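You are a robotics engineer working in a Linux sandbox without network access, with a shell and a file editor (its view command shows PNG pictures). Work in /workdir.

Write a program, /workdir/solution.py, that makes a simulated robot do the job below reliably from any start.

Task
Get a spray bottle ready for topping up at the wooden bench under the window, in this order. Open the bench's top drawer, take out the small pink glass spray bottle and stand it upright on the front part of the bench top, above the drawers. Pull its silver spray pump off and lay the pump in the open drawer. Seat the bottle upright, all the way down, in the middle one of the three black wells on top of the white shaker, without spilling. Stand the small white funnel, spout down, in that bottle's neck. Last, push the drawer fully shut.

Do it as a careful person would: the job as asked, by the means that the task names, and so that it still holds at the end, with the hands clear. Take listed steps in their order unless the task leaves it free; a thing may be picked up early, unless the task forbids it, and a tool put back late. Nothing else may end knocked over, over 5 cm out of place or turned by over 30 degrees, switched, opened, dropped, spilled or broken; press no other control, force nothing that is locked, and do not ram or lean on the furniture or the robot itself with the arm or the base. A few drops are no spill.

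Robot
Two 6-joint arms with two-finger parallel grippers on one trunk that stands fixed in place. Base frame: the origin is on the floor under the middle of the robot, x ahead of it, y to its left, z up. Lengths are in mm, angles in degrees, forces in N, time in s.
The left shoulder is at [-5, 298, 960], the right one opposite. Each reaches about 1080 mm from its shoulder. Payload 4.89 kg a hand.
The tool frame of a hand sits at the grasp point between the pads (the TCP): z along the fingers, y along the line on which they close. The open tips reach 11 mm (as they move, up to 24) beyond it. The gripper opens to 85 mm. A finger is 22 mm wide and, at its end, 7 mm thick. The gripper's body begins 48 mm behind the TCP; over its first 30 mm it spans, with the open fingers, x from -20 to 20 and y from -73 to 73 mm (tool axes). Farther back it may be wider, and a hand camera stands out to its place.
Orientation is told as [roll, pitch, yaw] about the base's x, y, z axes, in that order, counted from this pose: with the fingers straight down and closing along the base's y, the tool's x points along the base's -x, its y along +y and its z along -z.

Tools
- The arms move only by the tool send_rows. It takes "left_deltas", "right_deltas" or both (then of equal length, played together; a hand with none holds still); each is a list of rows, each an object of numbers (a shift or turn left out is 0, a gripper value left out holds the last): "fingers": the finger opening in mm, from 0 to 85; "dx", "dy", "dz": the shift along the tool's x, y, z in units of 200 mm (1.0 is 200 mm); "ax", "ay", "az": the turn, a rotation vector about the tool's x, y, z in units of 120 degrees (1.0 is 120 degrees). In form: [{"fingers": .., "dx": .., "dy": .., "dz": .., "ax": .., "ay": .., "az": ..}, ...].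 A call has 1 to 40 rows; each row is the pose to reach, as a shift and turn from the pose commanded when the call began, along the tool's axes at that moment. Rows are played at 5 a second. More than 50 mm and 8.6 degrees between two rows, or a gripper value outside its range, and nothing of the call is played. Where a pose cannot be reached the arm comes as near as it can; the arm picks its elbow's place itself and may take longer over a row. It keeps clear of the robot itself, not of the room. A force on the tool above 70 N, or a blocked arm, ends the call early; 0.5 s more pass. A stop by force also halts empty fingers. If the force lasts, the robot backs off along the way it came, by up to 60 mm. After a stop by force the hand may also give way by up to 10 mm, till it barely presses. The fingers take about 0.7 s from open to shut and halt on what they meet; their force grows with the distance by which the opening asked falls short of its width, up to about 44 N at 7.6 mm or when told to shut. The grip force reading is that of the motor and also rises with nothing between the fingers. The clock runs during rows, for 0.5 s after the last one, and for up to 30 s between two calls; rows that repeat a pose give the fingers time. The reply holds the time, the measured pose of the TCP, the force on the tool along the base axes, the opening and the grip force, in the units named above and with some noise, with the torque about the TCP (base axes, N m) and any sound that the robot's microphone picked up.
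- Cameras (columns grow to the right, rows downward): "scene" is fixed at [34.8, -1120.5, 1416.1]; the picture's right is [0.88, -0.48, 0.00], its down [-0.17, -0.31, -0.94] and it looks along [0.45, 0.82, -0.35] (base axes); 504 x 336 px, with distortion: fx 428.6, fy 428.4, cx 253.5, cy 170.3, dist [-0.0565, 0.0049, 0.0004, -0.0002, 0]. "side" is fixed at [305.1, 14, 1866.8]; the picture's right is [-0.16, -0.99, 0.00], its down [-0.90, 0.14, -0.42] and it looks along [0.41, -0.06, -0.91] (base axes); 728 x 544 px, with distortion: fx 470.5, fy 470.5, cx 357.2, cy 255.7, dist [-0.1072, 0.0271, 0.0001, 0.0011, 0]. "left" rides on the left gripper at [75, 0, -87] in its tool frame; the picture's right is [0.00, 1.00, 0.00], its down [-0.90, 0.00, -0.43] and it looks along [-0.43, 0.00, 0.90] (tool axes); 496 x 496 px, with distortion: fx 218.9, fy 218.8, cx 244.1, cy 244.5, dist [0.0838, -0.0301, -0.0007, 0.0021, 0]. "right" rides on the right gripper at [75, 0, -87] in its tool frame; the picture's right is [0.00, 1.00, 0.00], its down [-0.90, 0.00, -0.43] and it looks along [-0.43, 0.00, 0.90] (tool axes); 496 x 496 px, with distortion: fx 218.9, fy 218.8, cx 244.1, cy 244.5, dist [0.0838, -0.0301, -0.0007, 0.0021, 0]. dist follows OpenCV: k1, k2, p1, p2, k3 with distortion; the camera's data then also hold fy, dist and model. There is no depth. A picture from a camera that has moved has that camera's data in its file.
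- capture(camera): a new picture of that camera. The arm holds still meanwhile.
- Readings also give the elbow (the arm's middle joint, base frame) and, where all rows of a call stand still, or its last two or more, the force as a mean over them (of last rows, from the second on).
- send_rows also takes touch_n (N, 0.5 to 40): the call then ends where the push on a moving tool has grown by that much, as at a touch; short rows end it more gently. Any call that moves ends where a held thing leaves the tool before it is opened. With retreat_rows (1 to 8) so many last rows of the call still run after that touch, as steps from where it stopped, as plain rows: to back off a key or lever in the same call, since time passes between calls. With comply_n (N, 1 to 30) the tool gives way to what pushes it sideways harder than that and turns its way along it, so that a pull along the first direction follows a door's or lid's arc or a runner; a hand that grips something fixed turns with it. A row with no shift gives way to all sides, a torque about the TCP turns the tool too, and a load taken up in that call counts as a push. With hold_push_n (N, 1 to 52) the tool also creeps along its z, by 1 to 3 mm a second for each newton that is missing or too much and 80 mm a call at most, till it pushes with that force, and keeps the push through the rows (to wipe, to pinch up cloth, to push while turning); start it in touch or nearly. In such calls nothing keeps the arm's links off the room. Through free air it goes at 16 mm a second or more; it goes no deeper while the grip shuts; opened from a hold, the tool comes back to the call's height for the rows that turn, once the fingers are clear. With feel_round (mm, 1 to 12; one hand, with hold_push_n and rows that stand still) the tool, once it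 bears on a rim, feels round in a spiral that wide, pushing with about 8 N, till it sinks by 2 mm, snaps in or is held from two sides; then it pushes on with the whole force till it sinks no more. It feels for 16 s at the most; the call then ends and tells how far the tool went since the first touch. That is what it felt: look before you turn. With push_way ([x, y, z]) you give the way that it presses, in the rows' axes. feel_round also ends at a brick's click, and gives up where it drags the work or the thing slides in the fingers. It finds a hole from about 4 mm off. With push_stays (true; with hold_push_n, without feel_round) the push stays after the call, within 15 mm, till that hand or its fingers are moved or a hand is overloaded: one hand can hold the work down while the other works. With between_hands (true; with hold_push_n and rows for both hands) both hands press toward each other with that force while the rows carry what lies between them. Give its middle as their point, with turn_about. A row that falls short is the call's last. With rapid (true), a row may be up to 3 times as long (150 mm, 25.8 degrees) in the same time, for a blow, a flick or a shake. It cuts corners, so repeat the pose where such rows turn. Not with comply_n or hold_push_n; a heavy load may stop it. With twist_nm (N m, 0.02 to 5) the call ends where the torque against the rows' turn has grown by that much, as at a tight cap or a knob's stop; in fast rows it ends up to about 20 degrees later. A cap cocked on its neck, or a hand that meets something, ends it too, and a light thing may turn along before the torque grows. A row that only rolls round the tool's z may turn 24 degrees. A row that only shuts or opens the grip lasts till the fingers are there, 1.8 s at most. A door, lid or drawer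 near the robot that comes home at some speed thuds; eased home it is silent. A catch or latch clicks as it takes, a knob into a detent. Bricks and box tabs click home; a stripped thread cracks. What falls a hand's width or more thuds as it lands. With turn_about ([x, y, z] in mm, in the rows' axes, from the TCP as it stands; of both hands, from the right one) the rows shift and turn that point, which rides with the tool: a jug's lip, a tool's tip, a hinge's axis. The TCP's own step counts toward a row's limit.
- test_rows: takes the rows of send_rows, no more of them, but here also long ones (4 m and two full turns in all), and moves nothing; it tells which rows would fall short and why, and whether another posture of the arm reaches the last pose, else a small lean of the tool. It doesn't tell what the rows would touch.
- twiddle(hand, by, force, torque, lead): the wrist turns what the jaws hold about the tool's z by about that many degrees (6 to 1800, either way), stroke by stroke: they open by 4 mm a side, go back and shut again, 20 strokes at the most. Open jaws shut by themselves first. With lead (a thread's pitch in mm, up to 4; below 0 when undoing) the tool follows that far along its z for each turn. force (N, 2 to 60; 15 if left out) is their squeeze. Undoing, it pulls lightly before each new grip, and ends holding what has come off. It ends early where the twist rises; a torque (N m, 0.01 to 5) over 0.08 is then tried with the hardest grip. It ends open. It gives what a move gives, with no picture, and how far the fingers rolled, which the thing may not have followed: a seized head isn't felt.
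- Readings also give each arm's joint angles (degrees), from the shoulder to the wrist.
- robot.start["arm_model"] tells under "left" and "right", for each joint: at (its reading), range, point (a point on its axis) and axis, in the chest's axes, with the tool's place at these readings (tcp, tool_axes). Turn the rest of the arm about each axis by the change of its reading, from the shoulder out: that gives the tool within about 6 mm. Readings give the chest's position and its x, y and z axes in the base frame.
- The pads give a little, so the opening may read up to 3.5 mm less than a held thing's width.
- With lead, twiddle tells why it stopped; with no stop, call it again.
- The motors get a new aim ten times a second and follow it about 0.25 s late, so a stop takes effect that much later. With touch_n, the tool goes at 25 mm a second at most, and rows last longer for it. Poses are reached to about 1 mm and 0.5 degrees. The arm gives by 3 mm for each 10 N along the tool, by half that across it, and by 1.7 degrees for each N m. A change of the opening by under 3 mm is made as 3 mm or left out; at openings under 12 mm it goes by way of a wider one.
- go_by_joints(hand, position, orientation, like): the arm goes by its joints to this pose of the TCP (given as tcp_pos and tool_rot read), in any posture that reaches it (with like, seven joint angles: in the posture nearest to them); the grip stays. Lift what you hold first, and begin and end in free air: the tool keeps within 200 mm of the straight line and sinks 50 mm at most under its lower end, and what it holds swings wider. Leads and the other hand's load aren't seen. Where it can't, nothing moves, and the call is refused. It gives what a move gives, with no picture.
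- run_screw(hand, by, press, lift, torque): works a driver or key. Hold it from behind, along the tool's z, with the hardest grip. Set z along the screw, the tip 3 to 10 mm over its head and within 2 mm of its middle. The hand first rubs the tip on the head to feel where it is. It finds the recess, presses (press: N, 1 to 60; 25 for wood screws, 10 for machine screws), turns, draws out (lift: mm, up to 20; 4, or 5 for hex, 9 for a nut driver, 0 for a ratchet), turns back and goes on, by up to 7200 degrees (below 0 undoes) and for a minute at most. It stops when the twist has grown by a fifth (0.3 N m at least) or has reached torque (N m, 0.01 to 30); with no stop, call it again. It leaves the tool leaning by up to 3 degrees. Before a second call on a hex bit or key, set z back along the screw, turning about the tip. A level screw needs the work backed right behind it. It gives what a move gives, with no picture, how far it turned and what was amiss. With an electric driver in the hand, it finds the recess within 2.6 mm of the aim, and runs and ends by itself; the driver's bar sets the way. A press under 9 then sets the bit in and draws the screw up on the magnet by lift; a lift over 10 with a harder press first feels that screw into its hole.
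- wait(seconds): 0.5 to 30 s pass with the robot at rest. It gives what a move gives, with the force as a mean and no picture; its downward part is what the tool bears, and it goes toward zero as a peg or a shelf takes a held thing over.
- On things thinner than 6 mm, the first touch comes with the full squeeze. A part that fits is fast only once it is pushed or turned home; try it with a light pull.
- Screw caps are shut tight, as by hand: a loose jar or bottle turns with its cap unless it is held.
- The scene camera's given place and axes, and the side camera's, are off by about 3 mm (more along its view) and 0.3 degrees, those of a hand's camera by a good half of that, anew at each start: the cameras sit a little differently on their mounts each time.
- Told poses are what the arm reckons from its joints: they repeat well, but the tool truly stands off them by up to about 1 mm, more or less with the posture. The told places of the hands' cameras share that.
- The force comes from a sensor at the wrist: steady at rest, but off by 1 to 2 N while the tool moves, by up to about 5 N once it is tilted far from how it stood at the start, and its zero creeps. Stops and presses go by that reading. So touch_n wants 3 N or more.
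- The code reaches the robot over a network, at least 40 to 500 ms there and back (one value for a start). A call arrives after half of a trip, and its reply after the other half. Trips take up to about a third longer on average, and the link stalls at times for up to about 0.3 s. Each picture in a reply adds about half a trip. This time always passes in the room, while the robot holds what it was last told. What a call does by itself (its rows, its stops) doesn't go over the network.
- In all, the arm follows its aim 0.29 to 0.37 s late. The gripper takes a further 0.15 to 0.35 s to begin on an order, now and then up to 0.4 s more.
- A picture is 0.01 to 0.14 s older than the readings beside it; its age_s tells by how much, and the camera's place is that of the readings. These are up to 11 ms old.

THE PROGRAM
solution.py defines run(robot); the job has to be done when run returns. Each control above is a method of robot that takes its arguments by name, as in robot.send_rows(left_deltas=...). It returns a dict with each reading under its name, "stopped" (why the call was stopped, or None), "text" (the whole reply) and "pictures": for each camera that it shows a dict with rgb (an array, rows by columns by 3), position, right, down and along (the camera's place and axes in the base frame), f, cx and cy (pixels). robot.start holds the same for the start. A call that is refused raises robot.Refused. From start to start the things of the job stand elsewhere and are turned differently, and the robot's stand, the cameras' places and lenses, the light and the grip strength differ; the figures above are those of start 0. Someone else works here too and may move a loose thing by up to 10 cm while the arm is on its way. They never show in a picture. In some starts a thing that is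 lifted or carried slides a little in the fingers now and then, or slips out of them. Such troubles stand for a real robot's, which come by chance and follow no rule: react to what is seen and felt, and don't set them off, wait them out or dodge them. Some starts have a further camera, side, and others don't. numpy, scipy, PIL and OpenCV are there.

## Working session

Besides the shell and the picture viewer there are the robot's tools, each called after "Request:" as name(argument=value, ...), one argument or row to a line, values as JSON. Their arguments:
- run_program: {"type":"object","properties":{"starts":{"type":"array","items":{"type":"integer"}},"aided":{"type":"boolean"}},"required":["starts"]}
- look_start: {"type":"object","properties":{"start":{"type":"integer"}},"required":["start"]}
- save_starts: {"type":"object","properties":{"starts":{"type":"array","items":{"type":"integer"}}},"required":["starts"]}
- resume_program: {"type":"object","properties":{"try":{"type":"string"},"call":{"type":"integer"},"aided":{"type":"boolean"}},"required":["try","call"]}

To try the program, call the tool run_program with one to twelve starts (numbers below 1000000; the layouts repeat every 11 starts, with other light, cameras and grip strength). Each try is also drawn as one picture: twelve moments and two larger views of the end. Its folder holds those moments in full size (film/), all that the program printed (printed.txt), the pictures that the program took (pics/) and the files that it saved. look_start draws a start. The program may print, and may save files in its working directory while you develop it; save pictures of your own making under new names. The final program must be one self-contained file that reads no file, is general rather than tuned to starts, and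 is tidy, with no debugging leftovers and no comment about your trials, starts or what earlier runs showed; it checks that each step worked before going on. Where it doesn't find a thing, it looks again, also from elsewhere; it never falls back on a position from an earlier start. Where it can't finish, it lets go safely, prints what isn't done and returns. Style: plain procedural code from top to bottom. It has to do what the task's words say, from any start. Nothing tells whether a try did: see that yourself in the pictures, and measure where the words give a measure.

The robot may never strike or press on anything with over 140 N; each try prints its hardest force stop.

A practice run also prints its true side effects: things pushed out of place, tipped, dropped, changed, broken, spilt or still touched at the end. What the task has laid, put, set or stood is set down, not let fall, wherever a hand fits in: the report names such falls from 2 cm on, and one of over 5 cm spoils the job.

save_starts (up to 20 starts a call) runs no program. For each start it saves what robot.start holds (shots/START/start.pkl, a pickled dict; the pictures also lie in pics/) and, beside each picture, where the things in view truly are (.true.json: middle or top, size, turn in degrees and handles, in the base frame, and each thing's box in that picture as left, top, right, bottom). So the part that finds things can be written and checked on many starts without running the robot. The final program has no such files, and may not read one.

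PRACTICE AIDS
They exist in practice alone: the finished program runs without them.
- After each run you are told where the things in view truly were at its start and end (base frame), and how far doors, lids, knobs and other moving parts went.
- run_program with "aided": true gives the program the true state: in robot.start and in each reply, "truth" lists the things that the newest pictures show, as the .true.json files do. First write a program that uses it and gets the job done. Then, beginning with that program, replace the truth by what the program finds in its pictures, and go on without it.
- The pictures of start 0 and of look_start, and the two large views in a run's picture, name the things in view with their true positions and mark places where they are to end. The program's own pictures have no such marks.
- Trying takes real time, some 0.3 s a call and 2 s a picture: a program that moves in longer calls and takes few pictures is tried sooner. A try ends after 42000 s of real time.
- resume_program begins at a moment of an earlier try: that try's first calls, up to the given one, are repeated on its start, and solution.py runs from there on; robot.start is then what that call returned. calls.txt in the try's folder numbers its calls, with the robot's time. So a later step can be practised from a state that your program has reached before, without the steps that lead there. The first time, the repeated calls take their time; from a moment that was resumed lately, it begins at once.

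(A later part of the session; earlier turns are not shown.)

```bash
cd /workdir/dev; cat p3.py; cat tail.py; cat build.sh; cat pre.py; cat key.sh
```

```text
# ---------------------------------------------------------------- room for the hands

def drawer_front():
    """Where the inside of the open drawer begins."""
    return state["handle"][0] + HANDLE_TO_INSIDE


def hand_balls(hand, places, axes, width):
    """Middles and radii of balls that cover a gripper, its camera and the arm's wrist, at each pose."""
    balls = [(0, 0, -80, 40), (0, 0, -120, 40), (0, 0, -170, 42), (0, 0, -242, 55), (75, 0, -100, 30),
             (-36, 0, -100, 26), (-36, 0, -130, 26)]
    for side in (-1, 1):
        balls += [(0, side * (width / 2 + 5), 8, 14), (0, side * (width / 2 + 10), -15, 14),
                  (0, side * (width * 0.35 + 26), -35, 17), (0, side * (width * 0.15 + 43), -58, 20)]
    balls = np.array(balls, float)
    middles = places[:, None] + np.einsum("...ij,kj->...ki", axes, balls[:, :3])
    wrist = middles[:, 3]
    leftward = unit(np.cross(UP, wrist - in_bench_frame(SHOULDERS[hand])))
    backward = unit(np.cross(leftward, axes[..., 2]))
    outward = leftward * np.sign(SHOULDERS[hand][1])
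    joints = [wrist + back * backward + out * outward for back, out in ((80, 0), (145, 0), (100, 90), (100, 165))]
    return np.concatenate([middles, np.stack(joints, 1)], 1), np.r_[balls[:, 3], [46] * 4]


def hand_room(hand, places, axes, width):
    """The gap that a hand at each of these poses leaves to the drawer's walls, the bench and its things."""
    middles, radii = hand_balls(hand, places, axes, width)
    front, half = drawer_front(), DRAWER_HALF_WIDTH
    boxes = [((front - 22, -half - 35, 0), (front, half + 35, DRAWER_RIM)),
             ((front, half, 0), (0, half + 15, DRAWER_RIM)), ((front, -half - 15, 0), (0, -half, DRAWER_RIM)),
             ((0, -999, BENCH_UNDERSIDE), (999, 999, BENCH_TOP)), ((15, -999, BENCH_TOP), (999, 999, BENCH_TOP + 95))]
    return np.min([length(middles - np.clip(middles, *box)) - radii for box in boxes], axis=(0, 2))


def drawer_floor(step):
    return lattice(np.arange(drawer_front() + 10, 40, step), around(0, DRAWER_HALF_WIDTH - 10, step), DRAWER_FLOOR)


def drawer_views(robot, hand, sides):
    """Views of the open drawer's floor from above."""
    middle = drawer_front() / 2
    return [look_from(robot, hand, (middle + 30 + 30 * (i % 2), y, 965), aim(0, 90)) for i, y in enumerate(sides)]


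def pump_spot(views):
    """Place and heading for the tool that leave the pump and the fingers most room between the caps."""
    caps, values = peaks(lambda foot: round_edges(views, CAP, foot), drawer_floor(2.5), 9)
    gaps = KDTree(caps[values > 0.4 * np.median(values[:10]), :2])
    discs = [(5, 0, 14), (-11, 0, 8)] + [(along, 0, 3) for along in range(17, 72, 9)]
    discs += [(along, side * across, 10) for along, across in ((10, 20), (-6, 21), (-14, 25)) for side in (-1, 1)]
    discs = np.array(discs, float)
    poses = lattice(np.arange(drawer_front(), -60, 4), around(20, 130, 4), DRAWER_FLOOR + 24, range(-120, -69, 10))
    poses = poses.reshape(-1, 4)
    middles = placed(discs * (1, 1, 0), poses)[..., :2]
    to_caps = (gaps.query(middles)[0] - 12.5 - discs[:, 2]).min(-1)
    to_walls = np.minimum(DRAWER_HALF_WIDTH - np.abs(middles[..., 1]), middles[..., 0] - drawer_front()).min(-1)
    axes = aim(poses[:, 3], PUMP_PITCH, True)
    on_the_way = [hand_room("left", poses[:, :3] + rise * UP, axes, 36) - 8 for rise in range(0, 160, 25)]
    room = np.min([to_caps, to_walls - 15, *on_the_way], axis=0)
    best = room.argmax()
    check(room[best] > 2, "no free place for the pump is seen in the drawer")
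    return poses[best, :3], poses[best, 3], room[best]


# ---------------------------------------------------------------- the drawer

def find_bench(robot):
    """Find the top drawer's handle and set the bench frame by it."""
    go(robot, "right", in_bench_frame(PARKING["right"]), aim(0, 90), 85)
    places = lattice(np.arange(420, 850, 4), np.arange(-550, 250, 8), HANDLE_HEIGHT, around(0, 12, 6))
    views = [look_from(robot, "left", (440, 0, 1180), aim(0, 80), 85)]
    for place in ((420, -200, 1120), (480, 150, 1200), (460, -280, 1200)):
        views = [views[-1], look_from(robot, "left", place, aim(0, 75))]
        found, value = best_fit(lambda poses: handle_score(views, poses), places, (2, 2, 0, 0.5))
        if value > 0.5:
            break
    check(value > 0.5, "the top drawer's handle is not seen")
    ahead = way(found[3])
    state["turn"] = np.column_stack([ahead, np.cross(UP, ahead), UP])
    state["origin"] = np.r_[found[:2], 0] + HANDLE_OVERHANG * ahead
    state["handle"] = in_bench_frame(found[:3])
    see_handle(robot)
    state["origin"] = state["origin"] + (state["handle"][0] + HANDLE_OVERHANG) * ahead
    state["handle"][0] = -HANDLE_OVERHANG


def handle_grip():
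    """Place and axes of the left tool on the handle."""
    axes = tool_axes(way(0, 50) + (0, -0.36, 0), np.array([0, 1, 0]))
    return state["handle"] + (0, 15, 0) - 8 * axes[:, 2], axes


def see_handle(robot):
    """From just in front of the handle, see how far out it stands."""
    for offset in ((-20, 0, 30), (-50, 30, 90), (-20, -40, 130)):
        place, axes = handle_grip()
        views = [look_from(robot, "left", place - 80 * axes[:, 2] + offset, axes, 26)]
        x, y, z = state["handle"]
        places = lattice(around(x, 45, 3), around(y, 12, 4), z, 0)
        found, value = best_fit(lambda poses: handle_score(views, poses, edge=False), places, (1, 1, 0, 0))
        if value > 0.5:
            state["handle"] = np.array([found[0], y, z])
            return
    raise Trouble("the drawer's handle is not seen")


def take_handle(robot):
    place, axes = handle_grip()
    go(robot, "left", place - 40 * axes[:, 2], axes)
    go(robot, "left", place, axes, step=8, touch_n=12)
    grip(robot, "left", 0)
    check(holds("left", 9.6), "the fingers missed the handle")


def slide_drawer(robot, distance, **options):
    """Move the handle that the left hand holds along the runners, and keep track of it."""
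    start = pose("left")[0]
    stopped = move(robot, "left", start + (distance, 0, 0), **options)
    state["handle"] = state["handle"] + (pose("left")[0][0] - start[0], 0, 0)
    check(holds("left", 9.6), "the handle slipped out of the fingers")
    return stopped


def leave_handle(robot):
    grip(robot, "left", 26)
    back_off(robot, "left", 50)
    see_handle(robot)


def open_drawer(robot):
    if "handle" in state:
        see_handle(robot)
    else:
        find_bench(robot)
    goal = max(-HANDLE_OVERHANG - DRAWER_PULL, NEAREST_HANDLE - state["origin"][0])
    take_handle(robot)
    slide_drawer(robot, goal - state["handle"][0], step=10, comply_n=10)
    leave_handle(robot)
    check(state["handle"][0] < goal + 20, "the drawer did not come out far enough")
    move(robot, "left", state["handle"] + (-20, 200, 285))
    park(robot, "left")


def shut_drawer(robot):
    go(robot, "left", (state["handle"][0] + 60, 150, 1120), aim(0, 90))
    see_handle(robot)
    take_handle(robot)
    rest = -HANDLE_OVERHANG - state["handle"][0]
    if rest > 30:
        slide_drawer(robot, rest - 25, step=10, comply_n=10)
    for _ in range(3):
        slide_drawer(robot, -HANDLE_OVERHANG + 8 - state["handle"][0], step=1.5, touch_n=20)
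        if state["handle"][0] > -HANDLE_OVERHANG - 1.5:
            break
    leave_handle(robot)
    check(state["handle"][0] > -HANDLE_OVERHANG - 2, "the drawer is not fully shut")
    park(robot, "left")


# ---------------------------------------------------------------- the bottle

def hover(robot, hand, score, place, pose_for, fingers):
    """Come to rest over an upright thing, following it if it has been moved; gives its place."""
    for _ in range(4):
        views = [look_from(robot, hand, *pose_for(place), fingers)]
        found, value = standing(score, views, place, 110)
        check(value > 0.25, "the thing is no longer where it was seen")
        if length(found - place) < 8:
            return found
        place = found
    raise Trouble("the thing does not stay in one place")


def over_bottle(foot):
    """The plainest pose from which to take the bottle from above that keeps the hand off the furniture."""
    axes = aim(0, 80)
    if foot[2] < BENCH_TOP:
        choices = [aim(heading, pitch) for heading in (0, -45, 45, -90, 90, 150) for pitch in (90, 75, 65, 55)]
        paths = [foot + 44 * UP - np.arange(10, 100, 20)[:, None] * axes[:, 2] for axes in choices]
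        axes = choices[np.argmax([min(15, hand_room("right", *both, 64).min()) for both in zip(paths, choices)])]
    return foot + 44 * UP - 90 * axes[:, 2], axes


def find_bottle(robot, score):
    """Where the bottle stands, in the drawer or on the bench."""
    for sides in ((-80, 0, 80), (130, 40, -130)):
        views = drawer_views(robot, "right", sides)
        foot, value = best_fit(lambda foot: score(views, foot), drawer_floor(3), (1, 1, 0))
        if value > 0.25:
            return foot
        views = [look_from(robot, "right", (70, y / 2 + 40, 1120), aim(0, 85)) for y in sides]
        foot, value = standing(score, views, (90, 40, BENCH_TOP), 200)
        if value > 0.25:
            return foot
    raise Trouble("the pink bottle is not seen standing anywhere")


def carry_to_front(robot, score, foot):
    """Take the bottle from above and stand it near the bench's front edge."""
    spot = np.array([50.0, 60.0, BENCH_TOP])
    foot = hover(robot, "right", score, foot, over_bottle, 64)
    axes = pose("right")[1]
    place = foot + 44 * UP - 10 * axes[:, 2]
    go(robot, "right", place - 70 * axes[:, 2])
    go(robot, "right", place, step=10, touch_n=8)
    grip(robot, "right", 0)
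    check(holds("right", BOTTLE_WIDTH), "the fingers missed the bottle")
    go_by(robot, "right", 36 * UP, step=12)
    look(robot, "right")
    if foot[2] < BENCH_TOP:
        go_by(robot, "right", (min(0, -60 - foot[0]), 0, 0), step=12)
        go_by(robot, "right", (BENCH_TOP - DRAWER_FLOOR) * UP, step=20)
    axes = aim(0, np.degrees(np.arcsin(min(1, -axes[2, 2]))))
    place = spot + 44 * UP - 10 * axes[:, 2]
    go(robot, "right", place + 30 * UP, axes, step=25)
    look(robot, "right")
    height = lower(robot, "right", place[2], 15)
    check(height < place[2] + 25, "the bottle did not come down on the bench")
    grip(robot, "right", 66)
    back_off(robot, "right", 80)
    return spot


def bottle_at_front(robot, score):
    """See to it that the bottle stands at the front of the bench; gives its place."""
    foot = state.pop("bottle", None)
    for _ in range(4):
        foot = find_bottle(robot, score) if foot is None else foot
        if foot[2] == BENCH_TOP:
            foot = hover(robot, "right", score, foot, over_bottle, 70)
            if 30 < foot[0] < 62 and 20 < foot[1] < 110:
                state["bottle"] = foot
                return foot
        foot = carry_to_front(robot, score, foot)
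    raise Trouble("the bottle does not stay at the front of the bench")


def stand_bottle(robot):
    bottle_at_front(robot, closed_bottle_score)


def take_from_side(robot, score, foot, axes, height):
    """Take the standing bottle with the right hand, at this height over its foot."""
    along = axes[:, 2]
    place = foot + height * UP - 10 * along
    heading = np.degrees(np.arctan2(along[1], along[0]))
    go(robot, "right", foot - 110 * way(heading, 30) + 85 * UP, aim(heading, 45), 70)
    views = [look_from(robot, "right", place - 60 * along, axes)]
    found, value = standing(score, views, foot, 6)
    check(value > 0.17, "the bottle is no longer where it was seen")
    go(robot, "right", place, axes, step=10, touch_n=8)
    grip(robot, "right", 0)
    check(holds("right", BOTTLE_WIDTH), "the fingers missed the bottle")


def pull_pump(robot):
    """The right hand holds the bottle low down while the left one pulls the pump up by its collar."""
    foot = bottle_at_front(robot, closed_bottle_score)
    take_from_side(robot, closed_bottle_score, foot, aim(35, 24), 24)
    holding = pose("right")[0]
    axes = aim(-90, 35)
    place = foot + 77 * UP - 11 * axes[:, 2]
    go(robot, "left", place - 70 * axes[:, 2] + 60 * UP, axes, 40)
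    go(robot, "left", place - 45 * axes[:, 2], axes)
    go(robot, "left", place, axes, step=8, touch_n=10)
    grip(robot, "left", 0)
    check(holds("left", COLLAR_WIDTH), "the fingers missed the pump's collar")
    go(robot, "left", place + 20 * UP, step=2)
    check(holds("left", COLLAR_WIDTH) and holds("right", BOTTLE_WIDTH), "the pump did not come off")
    go(robot, "left", place + 85 * UP, step=10)
    go(robot, "left", (-80, 150, place[2] + 80), step=25)
    lower(robot, "right", holding[2], 5)
    grip(robot, "right", 70)
    back_off(robot, "right", 70)
    park(robot, "right")


def lay_pump(robot):
    go(robot, "left", (-90, 130, 1020), aim(-60, 80))
    views = drawer_views(robot, "left", (90, 20, -50))
    place, heading, room = pump_spot(views)
    axes = aim(heading, PUMP_PITCH, True)
    go(robot, "left", place + 220 * UP, axes)
    go(robot, "left", place + 40 * UP, step=20, touch_n=10)
    look(robot, "left")
    height = lower(robot, "left", place[2] + 2, 12)
    check(height < place[2] + 12, "the pump did not come down on the drawer's floor")
    grip(robot, "left", 34)
    go_by(robot, "left", 60 * UP, step=12)
    go_by(robot, "left", 160 * UP)
    grip(robot, "left", 85)
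    views = drawer_views(robot, "left", (0, 80))
    poses = lattice(around(place[0], 60, 4), around(place[1], 60, 4), DRAWER_FLOOR + 12, range(0, 360, 6), 0)
    found, value = best_fit(lambda p: pump_score(views, p[:, :3] - 73 * way(p[:, 3], p[:, 4]), way(p[:, 3], p[:, 4])), poses, (1, 1, 0, 2, 3))
    check(value > 0.0, "the pump is not seen in the drawer")
    park(robot, "left")


def find_well(robot):
    """The middle of the floor of the rack's middle well."""
    for y in (60, 220, -100):
        views = [look_from(robot, "right", (130, y, 1200), aim(0, 70), 85)]
        poses = lattice(np.arange(150, 430, 4), around(y, 220, 4), RACK_TOP, around(0, 10, 10))
        found, value = best_fit(lambda poses: rack_score(views, poses), poses, (2, 2, 0, 2))
        if value > 0.45:
            views.append(look_from(robot, "right", found[:3] + (-70, 0, 130), aim(0, 65)))
            found, value = refine(lambda poses: rack_score(views, poses), found, (2, 2, 0, 1))
            go(robot, "right", (90, found[1], 1150), aim(0, 70))
            if value > 0.45:
                return np.r_[found[:2], WELL_FLOOR]
    raise Trouble("the shaker's wells are not seen")


def watch_well(robot):
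    """Bring the left hand's camera to where it sees the middle well from the side."""
    axes = aim(-42, 32)
    place = state["well"] + BOTTLE_HEIGHT * UP - 225 * way(-58, 24) - axes @ (75, 0, -87)
    if length(pose("left")[0] - place) > 10:
        go(robot, "left", place + (-60, 40, 30), axes, 20)
        go(robot, "left", place, axes)


def seat_bottle(robot):
    well = state["well"] = find_well(robot)
    foot = bottle_at_front(robot, open_bottle_score)
    axes = aim(10, 25)
    take_from_side(robot, open_bottle_score, foot, axes, 54)
    offset = pose("right")[0] - foot
    watch_well(robot)
    go_by(robot, "right", 25 * UP, step=10)
    go(robot, "right", np.r_[foot[:2] + offset[:2], RACK_TOP + 22 + offset[2]], step=15)
    go(robot, "right", np.r_[well[:2], RACK_TOP + 22] + offset, axes, step=20)
    views = [look(robot, hand) for hand in ("left", "right")]
    now = held(open_bottle_score, views, "right", pose("right")[0] - offset, UP)
    height = lower(robot, "right", WELL_FLOOR + offset[2], 10)
    check(height < WELL_FLOOR + offset[2] + 6, "the bottle did not go down into the well")
    grip(robot, "right", 58)
    go_by(robot, "right", 10 * UP - 60 * axes[:, 2], step=12)
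    see_seated(robot)
    park(robot, "right")
    park(robot, "left")


def see_seated(robot):
    """Check that the bottle stands on the floor of the middle well, and note just where."""
    well = state["well"]
    views = [look_from(robot, "right", well + (-45, y, 150), aim(heading, 50), 70) for y, heading in ((10, -10), (-25, 25))]
    views.append(look(robot, "left"))
    foot, value = standing(open_bottle_score, views, well, 12)
    closest(open_bottle_score, views, foot, UP)
    check(value > 0.22 and length(foot - well) < 10, "the bottle is not seen seated in the middle well")
    state["seated"] = foot


# ---------------------------------------------------------------- the funnel

def find_funnel(robot):
    """Where the funnel stands on its mouth."""
    for y in (340, 150, 500):
        views = [look_from(robot, "left", (40, y + side, 1130), aim(0, 85), 85) for side in (-40, 40)]
        places = lattice(np.arange(10, 260, 3), around(y, 210, 3), BENCH_TOP)
        mouth, value = best_fit(lambda mouth: funnel_score(views, mouth), places, (1, 1, 0))
        if value > 0.5:
            return mouth
    raise Trouble("the funnel is not seen")


def tab_heading(views, mouth):
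    """Which way the tab on the funnel's rim points."""
    poses = lattice(*mouth, range(0, 360, 4)).reshape(-1, 4)
    inner = [(x, y, 1) for x in (27, 30) for y in (-1.5, 1.5)]
    outer = [(x, y, 1) for x in (27, 30) for y in (-9, 9)]
    return poses[colour_match(views, "white", lambda eye: (placed(inner, poses), placed(outer, poses))).argmax(), 3]


def take_funnel(robot):
    """Take the funnel by its spout, with its tab away from where the other hand will take hold."""
    mouth = hover(robot, "left", funnel_score, find_funnel(robot), lambda place: (place + 135 * UP, aim(0, 85)), 40)
    views = [look(robot, "left")]
    tab = way(tab_heading(views, mouth))
    axes = aim(next(heading for heading in (0, -30, 30, -60, 55) if way(heading) @ tab > -0.6), 72)
    views.append(look_from(robot, "left", mouth + 40 * UP - 60 * axes[:, 2], axes))
    found, value = standing(funnel_score, views[1:], mouth, 30)
    check(value > 0.4 and length(found - mouth) < 8, "the funnel is no longer where it was seen")
    mouth = standing(funnel_score, views, mouth, 6)[0]
    go(robot, "left", mouth + 41 * UP - 14 * axes[:, 2], axes, step=8, touch_n=8)
    grip(robot, "left", 14)
    grip(robot, "left", SPOUT_WIDTH - 3.5)
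    check(holds("left", SPOUT_WIDTH), "the fingers missed the funnel's spout")
    place, axes = pose("left")
    return ((mouth - place) @ axes) * (1, 0, 1), UP @ axes


def hand_over(robot, mouth, axis):
    """The left hand holds the funnel level; the right one pinches its wall, which keeps it round."""
    meeting, giving, camera_side = np.array([85.0, 160.0, BENCH_TOP + 95]), aim(-90, 25, True), way(180)
    go_by(robot, "left", 70 * UP, step=15)
    go(robot, "left", (75, 260, 1030), aim(0, 90))
    go(robot, "left", meeting - giving @ mouth + (0, 20, 30), giving)
    go(robot, "left", meeting - giving @ mouth, giving)
    go(robot, "right", meeting + (-30, -130, 150), tool_axes(way(90, 60), camera_side), 22)
    go(robot, "right", meeting + (0, -75, 60), tool_axes(way(90, 28), camera_side))
    views = [look(robot, "left"), look(robot, "right")]
    mouth, axis, value = held(funnel_score, views, "left", meeting, giving @ axis)
    check(value > 0.4, "the funnel is not seen in the left hand")
    mouth[0] = pose("left")[0][0]
    rise = np.degrees(np.arcsin(axis[2]))
    wall, outward = way(90, FUNNEL_SLANT - rise), way(90, FUNNEL_SLANT - rise - 90)
    place = mouth + FUNNEL_RADIUS * way(90, -rise - 90) - 14 * wall - 1.3 * outward
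    go(robot, "right", place - 25 * wall, tool_axes(wall, camera_side))
    go(robot, "right", place, step=8)
    for width in (13, 0):
        grip(robot, "right", width)
    check(holds("right", FUNNEL_WALL + 1), "the fingers missed the funnel's wall")
    grip(robot, "left", 26)
    back_off(robot, "left", 70)
    place, axes = pose("right")
    return (mouth - place) @ axes, axis @ axes


def aligned(view, foot):
    """The view, shifted so that it shows the bottle's mouth just where it is taken to be."""
    sideways = tool_axes(foot + BOTTLE_HEIGHT * UP - view["origin"], UP)[:, :2].T
    shift, value = best_fit(lambda shifts: open_bottle_score([view], foot + shifts @ sideways),
                            lattice(around(0, 8, 1), around(0, 8, 1)), (0.5, 0.5))
    shift, value = refine(lambda shifts: mouth_score([view], foot + shifts @ sideways), shift, (0.5, 0.5))
    check(value > 0.2, "the bottle's mouth is not seen")
    return dict(view, origin=view["origin"] - shift @ sideways)


def place_funnel(robot):
    foot = state["seated"]
    neck = foot + BOTTLE_HEIGHT * UP
    mouth, axis = hand_over(robot, *take_funnel(robot))
    park(robot, "left")
    go_by(robot, "right", 60 * UP, step=20)
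    go(robot, "right", (130, neck[1], neck[2] + 90), tool_axes(way(10, 90 - FUNNEL_SLANT), way(-80)), step=25)
    watch_well(robot)
    for gap in (20, 8, 6, 6, 6):
        axes = pose("right")[1]
        upright = Rotation.align_vectors([-UP], [axes @ axis])[0].as_matrix() @ axes
        go(robot, "right", neck + (gap + FUNNEL_LENGTH) * UP - upright @ mouth, upright, step=15)
        views = [aligned(look(robot, hand), foot) for hand in ("left", "right")]
        place, axes = pose("right")
        point, down, value = closest(funnel_score, views, *held(funnel_score, views, "right", place + axes @ mouth, axes @ axis)[:2])
        check(value > 0.3, "the funnel is not seen in the right hand")
        mouth, axis = (point - place) @ axes, down @ axes
        miss = length((point + FUNNEL_LENGTH * down - neck)[:2])
        if gap < 10 and miss < 1.2:
            break
    check(miss < 2.5, "the spout does not come over the neck")
    shift = neck - (point + FUNNEL_LENGTH * down)
    go_by(robot, "right", shift + 3 * UP)
    goal = pose("right")[0][2] - 3 - SPOUT_IN_NECK
    height = lower(robot, "right", goal, 2)
    views = [look(robot, hand) for hand in ("left", "right")]
    check(height < goal + 8, "the spout did not go into the neck")
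    grip(robot, "right", 16)
    back_off(robot, "right", 45)
    views = [look(robot, hand) for hand in ("left", "right")]
    closest(funnel_score, views, neck + (FUNNEL_LENGTH - SPOUT_IN_NECK) * UP, -UP)
    go_by(robot, "left", (-60, 40, 30))
    park(robot, "left")
    park(robot, "right")


# ---------------------------------------------------------------- the job

def clear_hands(robot):
    for hand in ("left", "right"):
        place, axes = pose(hand)
        if length(place - in_bench_frame(PARKING[hand])) > 20:
            grip(robot, hand, min(85, max(26, opening(hand) + 15)))
            move(robot, hand, place - 50 * axes[:, 2] + 10 * UP, step=15)
            park(robot, hand)


STEPS = (open_drawer, stand_bottle, pull_pump, lay_pump, seat_bottle, place_funnel, shut_drawer)


def run(robot):
    state.update(readings=dict(robot.start), origin=np.zeros(3), turn=np.eye(3))
    state.update(globals().get("PRESET", {}))
    for step in STEPS:
        for _ in range(3):
            try:
                step(robot)
                break
            except Trouble as trouble:
                print("TROUBLE", step.__name__, trouble)
                for hand in ("left", "right"):
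                    look(robot, hand)
                robot.capture(camera="scene")
                if "no longer" not in str(trouble):
                    return
                clear_hands(robot)
        else:
            return


# ---- dev logging
import sys, pickle, time
np.set_printoptions(precision=1, suppress=True, linewidth=200)
_log = {'n': 0, 'pics': 0}
import builtins
def print(*a):
    t = ' '.join(str(x) for x in a)
    with open('log.txt', 'a') as f: f.write(t + '\n')
    if not (t[:1].isdigit() or t.startswith('    =')) or 'crack' in t or 'thud' in t: builtins.print(_log['n'], t[:60] + ' ' + t[60:][-110:])
def _who(k=2):
    f = sys._getframe(k); names = []
    while f and f.f_code.co_name != 'run':
        if f.f_code.co_name not in ('<lambda>', '<listcomp>', '<genexpr>', 'send', 'move', 'go', 'go_by', 'look', 'look_from', '_fit', '_wrap'): names.append(f.f_code.co_name)
        f = f.f_back
    return '<'.join(names[:3])
def _truth(r):
    out = []
    for t in r.get('truth', []):
        if t['name'] in ('funnel', 'spray pump', 'spray flacon'):
            c = in_bench_frame(t['centre'])
            if min(length(c[:2] - p) for p in ((60, -120), (129, -173), (60, 550), (39, 687))) > 14 or t['name'] == 'funnel': out.append(f"{t['name'][-6:]} {c} y{t['yaw']} t{t['tilt']}")
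        elif 'handles' in t and 'top closure' in t['name'] and 'handle' in _who(3): out.append(f"handle {in_bench_frame(t['handles'][0])} now {t['now']}")
        elif 'well' in t['name'] and 'well' in _who(3): out.append(f"well {in_bench_frame(t['top'])}")
    return ' | '.join(out)
class _Proxy:
    def __init__(s, robot): s.r = robot; s.start = robot.start; s.Refused = robot.Refused
    def __getattr__(s, k): return getattr(s.r, k)
    def send_rows(s, **kw):
        r = s.r.send_rows(**kw); _log['n'] += 1; h = 'left' if 'left_deltas' in kw else 'right'; o = 'right' if h == 'left' else 'left'
        x = [l[:200] for l in r['text'].split('\n') if l and not l.startswith(('left_', 'right_', 'chest', 't:')) and 'joints allow' not in l]
        print(f"{_log['n']} {_who()} {h[0]} t{r['t']} {in_bench_frame(r[h + '_tcp_pos'])} F{np.array(r[h + '_wrist_force'])} w{r[h + '_gripper_width']}/{r[h + '_gripper_force']}"
              + (f" other F{np.array(r[o + '_wrist_force'])} w{r[o + '_gripper_width']}/{r[o + '_gripper_force']}" if r[o + '_gripper_width'] < 80 else '') + (f" >> {x}" if x else ''))
        return r
    def capture(s, camera):
        r = s.r.capture(camera=camera); _log['n'] += 1
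        print(f"{_log['n']} {_who()} PIC {camera} {_truth(r)}")
        pic = dict(r['pictures'][camera]); pic['rgb'] = cv2.imencode('.png', np.ascontiguousarray(pic['rgb']))[1]
        with open('views.pkl', 'ab') as f:
            pickle.dump(dict(n=_log['n'], who=_who(), cam=camera, pic=pic, truth=r.get('truth'), mounts=state['mounts'], origin=state['origin'], turn=state['turn'],
                             hands=[(*pose(h), opening(h)) for h in ('left', 'right')]), f)
        return r
def _wrap(name, fmt):
    inner = globals()[name]
    def _fit(*a, **k):
        t = time.time(); r = inner(*a, **k)
        if not (name in ('refine', 'best_fit') and sys._getframe(1).f_code.co_name in ('<genexpr>', 'held', 'closest')): print(f"    = {name} {_who()} {fmt(r)} ({time.time() - t:.1f}s)")
        return r
    globals()[name] = _fit
for _n in ('best_fit', 'refine'): _wrap(_n, lambda r: f"{r[0]} score {r[1]:.2f}")
for _n in ('held', 'closest'): _wrap(_n, lambda r: f"{r[0]} axis {np.round(r[1], 3).tolist()} score {r[2]:.2f}")
_wrap('pump_spot', str); _wrap('tab_heading', str)
_run = run
def run(robot): _run(_Proxy(robot))
#!/bin/bash
cd /workdir/dev; cat p1.py p2.py p3.py > prog.py; if [ "$1" = final ]; then cp prog.py ../solution.py; else cat prog.py tail.py $1 > ../solution.py; fi; python -c "import ast;ast.parse(open('/workdir/solution.py').read())"
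from lv import *
import sys
e=load(sys.argv[1])[-1]
print("\nPRESET=dict(origin=np.array(%s),turn=np.array(%s),%s)\nSTEPS=STEPS[%s:]"%(e['origin'].tolist(),e['turn'].tolist(),sys.argv[3],sys.argv[2]))
#!/bin/bash
# key.sh RUN pattern
for f in /workdir/runs/$1*/log.txt; do echo "== $(basename $(dirname $f))"; grep -E "$2" $f | sed -E 's/<[a-z_<]+//; s/ t[0-9]+\.[0-9]//; s/ \([0-9.]+s\)//; s/ +/ /g; s/stopped in row [0-9]+ \([a-z]+ hand\): the force on the tool changed.*/TOUCH/' | cut -c1-${3:-170}; done
```

```bash
cd /workdir/dev; ls ../runs | tail -20; ls; cat lv.py; cat show.py; cat t3.py
```

```text
015_start2
015_start3
015_start4
015_start5
015_start7
015_start9
016_start9
017_start9
018_start10
018_start4
018_start5
018_start6
018_start8
018_start9
019_start0
019_start1
019_start2
019_start3
019_start4
019_start6
aided1.py
b1.py
build.sh
c1.py
c2.py
c3.py
c4.py
f1.py
f2.py
f3.py
f4.py
f5.py
f6.py
f7.py
ff.pkl
ff_0.5.pkl
ff_0.75.pkl
ff_mask.pkl
ff_nomask.pkl
g.py
head.py
key.sh
kin.py
l1.py
l2.py
l3.py
lib0.py
lib1.py
lv.py
m.png
m2.png
mont.py
o1.txt
o2.txt
p1.py
p1_old.py
p2.py
p2_old.py
p3.py
p3_old.py
pre.py
preset.py
prog.py
reach.py
show.py
t.py
t2.py
t3.py
t4.py
t5.py
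t9.py
tail.py
vis.py
vis0.py
from t import *
def load(run):
    out=[]
    with open(glob.glob(f'/workdir/runs/{run}*/views.pkl')[0],'rb') as f:
        while True:
            try: out.append(dict(pickle.load(f),start=int(run.split('start')[1].split('_')[0])))
            except EOFError: return out
_M={}
def mount(start,h):
    if (start,h) not in _M:
        S=pickle.load(open(f'../shots/{start}/start.pkl','rb')); p=S['pictures'][h]
        turn=Rotation.from_euler('xyz',S[h+'_tool_rot'],degrees=True).as_matrix()@np.diag([-1,1,-1])
        v=make_view(p,np.array(p['position']),np.array([p['right'],p['down'],p['along']]),[])
        _M[start,h]=best_fit(lambda s:pads_score(v,np.array(S[h+'_tcp_pos']),turn,s),lattice(around(0,7,1),around(0,5,1),around(0,9,1)),(.5,.5,.5))[0]
    return _M[start,h]
def view(e,cal=True):
    p=dict(e['pic']); p['rgb']=cv2.imdecode(p['rgb'],1)
    v=make_view(p,(np.array(p['position'])-e['origin'])@e['turn'],np.array([p['right'],p['down'],p['along']])@e['turn'],e['hands']); v['rgb']=p['rgb']
    if cal and e['cam']!='scene': v['origin']=v['origin']+e['hands'][e['cam']=='right'][1]@(e['mounts'][e['cam']] if 'mounts' in e else mount(e['start'],e['cam']))
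    return v
def true(e,name,key='centre'):
    return [((np.array(t[key],float).reshape(-1)[:3]-e['origin'])@e['turn'],t) for t in e['truth'] or [] if t['name']==name]
from lv import *
import sys
run=sys.argv[1]; E=load(run); ns=[int(a) for a in sys.argv[3:]]; sc=float(sys.argv[2])
ims=[]
for e in E:
    if e['n'] in ns or not ns:
        im=cv2.imdecode(e['pic']['rgb'],1); c=np.zeros((496,496,3),np.uint8); c[:im.shape[0],:496]=im[:496,:496]; im=cv2.resize(c,None,fx=sc,fy=sc,interpolation=cv2.INTER_AREA if sc<1 else cv2.INTER_CUBIC)
        cv2.putText(im,f"{e['n']} {e['cam']} {e['who'][:22]}",(3,12),0,.4,(0,255,0)); ims.append(im)
k=int(2000//ims[0].shape[1]); ims+=[ims[0]*0]*(-len(ims)%k if len(ims)>k else 0)
save('m.png',np.vstack([np.hstack(ims[i:i+k]) for i in range(0,len(ims),k)]))
from kin import *
def path(h,poses,q):
    out=[]
    P0,Q0=fk(h,q)
    for P,Q in poses:
        w=Rot.from_matrix(Q0.T@Q).as_rotvec(); n=8
        for k in range(1,n+1):
            q=ik(h,P0+(P-P0)*k/n,Q0@Rot.from_rotvec(w*k/n).as_matrix(),q)
            if q is None: return out+['X']
            r=rng(h)
            if (q<r[:,0]).any() or (q>r[:,1]).any(): return out+['LIM'+str(np.round(q).astype(int).tolist())]
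        P0,Q0=P,Q; out.append(np.round(q).astype(int).tolist())
    return out
A=lambda az,p,r=180: aim(az,p,r)
qL=np.array([28.3,-6.8,83.1,76.2,90,28.3]); qR=np.array([.3,-6.8,79.2,72.5,90,.3])
Os=[np.array(o,float) for o in ((630,-200,0),(680,-250,0),(630,-150,0),(580,-250,0),(680,-150,0),(580,-150,0))]
if __name__=='__main__':
  for O in Os[1],Os[3],Os[4]:
    print('O',O)
    for F in ((95,272),(95,430),(30,430),(140,200)):
        F=O+np.r_[F,900]; s=''
        for az in (-90,-60,0,45,70,90):
            r=path('left',[(F+[0,0,140],A(0,90)),(F+[0,0,110],A(az,75)),(F+[0,0,54],A(az,75)),(F+[0,0,130],A(az,75)),(O+[60,300,1060],A(-90,85)[:, :]@np.eye(3) if 0 else A(0,90)),(O+[90,200,1000],A(-90,25,0))],qL)
            s+=f' {az}:'+('ok q3=%d q6=%d'%(r[2][2],r[2][5]) if len(r)==6 and not isinstance(r[-1],str) else str(len(r))+r[-1])
        print('  funnel',F-O,s)
    for L in ((-185,60),(-133,60),(-185,-60),(-133,-60)):
        L=O+np.r_[L,729]; s=''
        for az in (-125,-90,-55,55,90,125):
            r=path('left',[(O+[-110,70,980],A(0,90)),(O+[-110,-50,980],A(0,90)),(L+[0,0,200],A(az,60,0)),(L,A(az,60,0))],qL)
            s+=f' {az}:'+('ok q3=%d q6=%d'%(r[2][2],r[2][5]) if len(r)==4 and not isinstance(r[-1],str) else str(len(r))+r[-1])
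        print('  lay',L-O,s)
```

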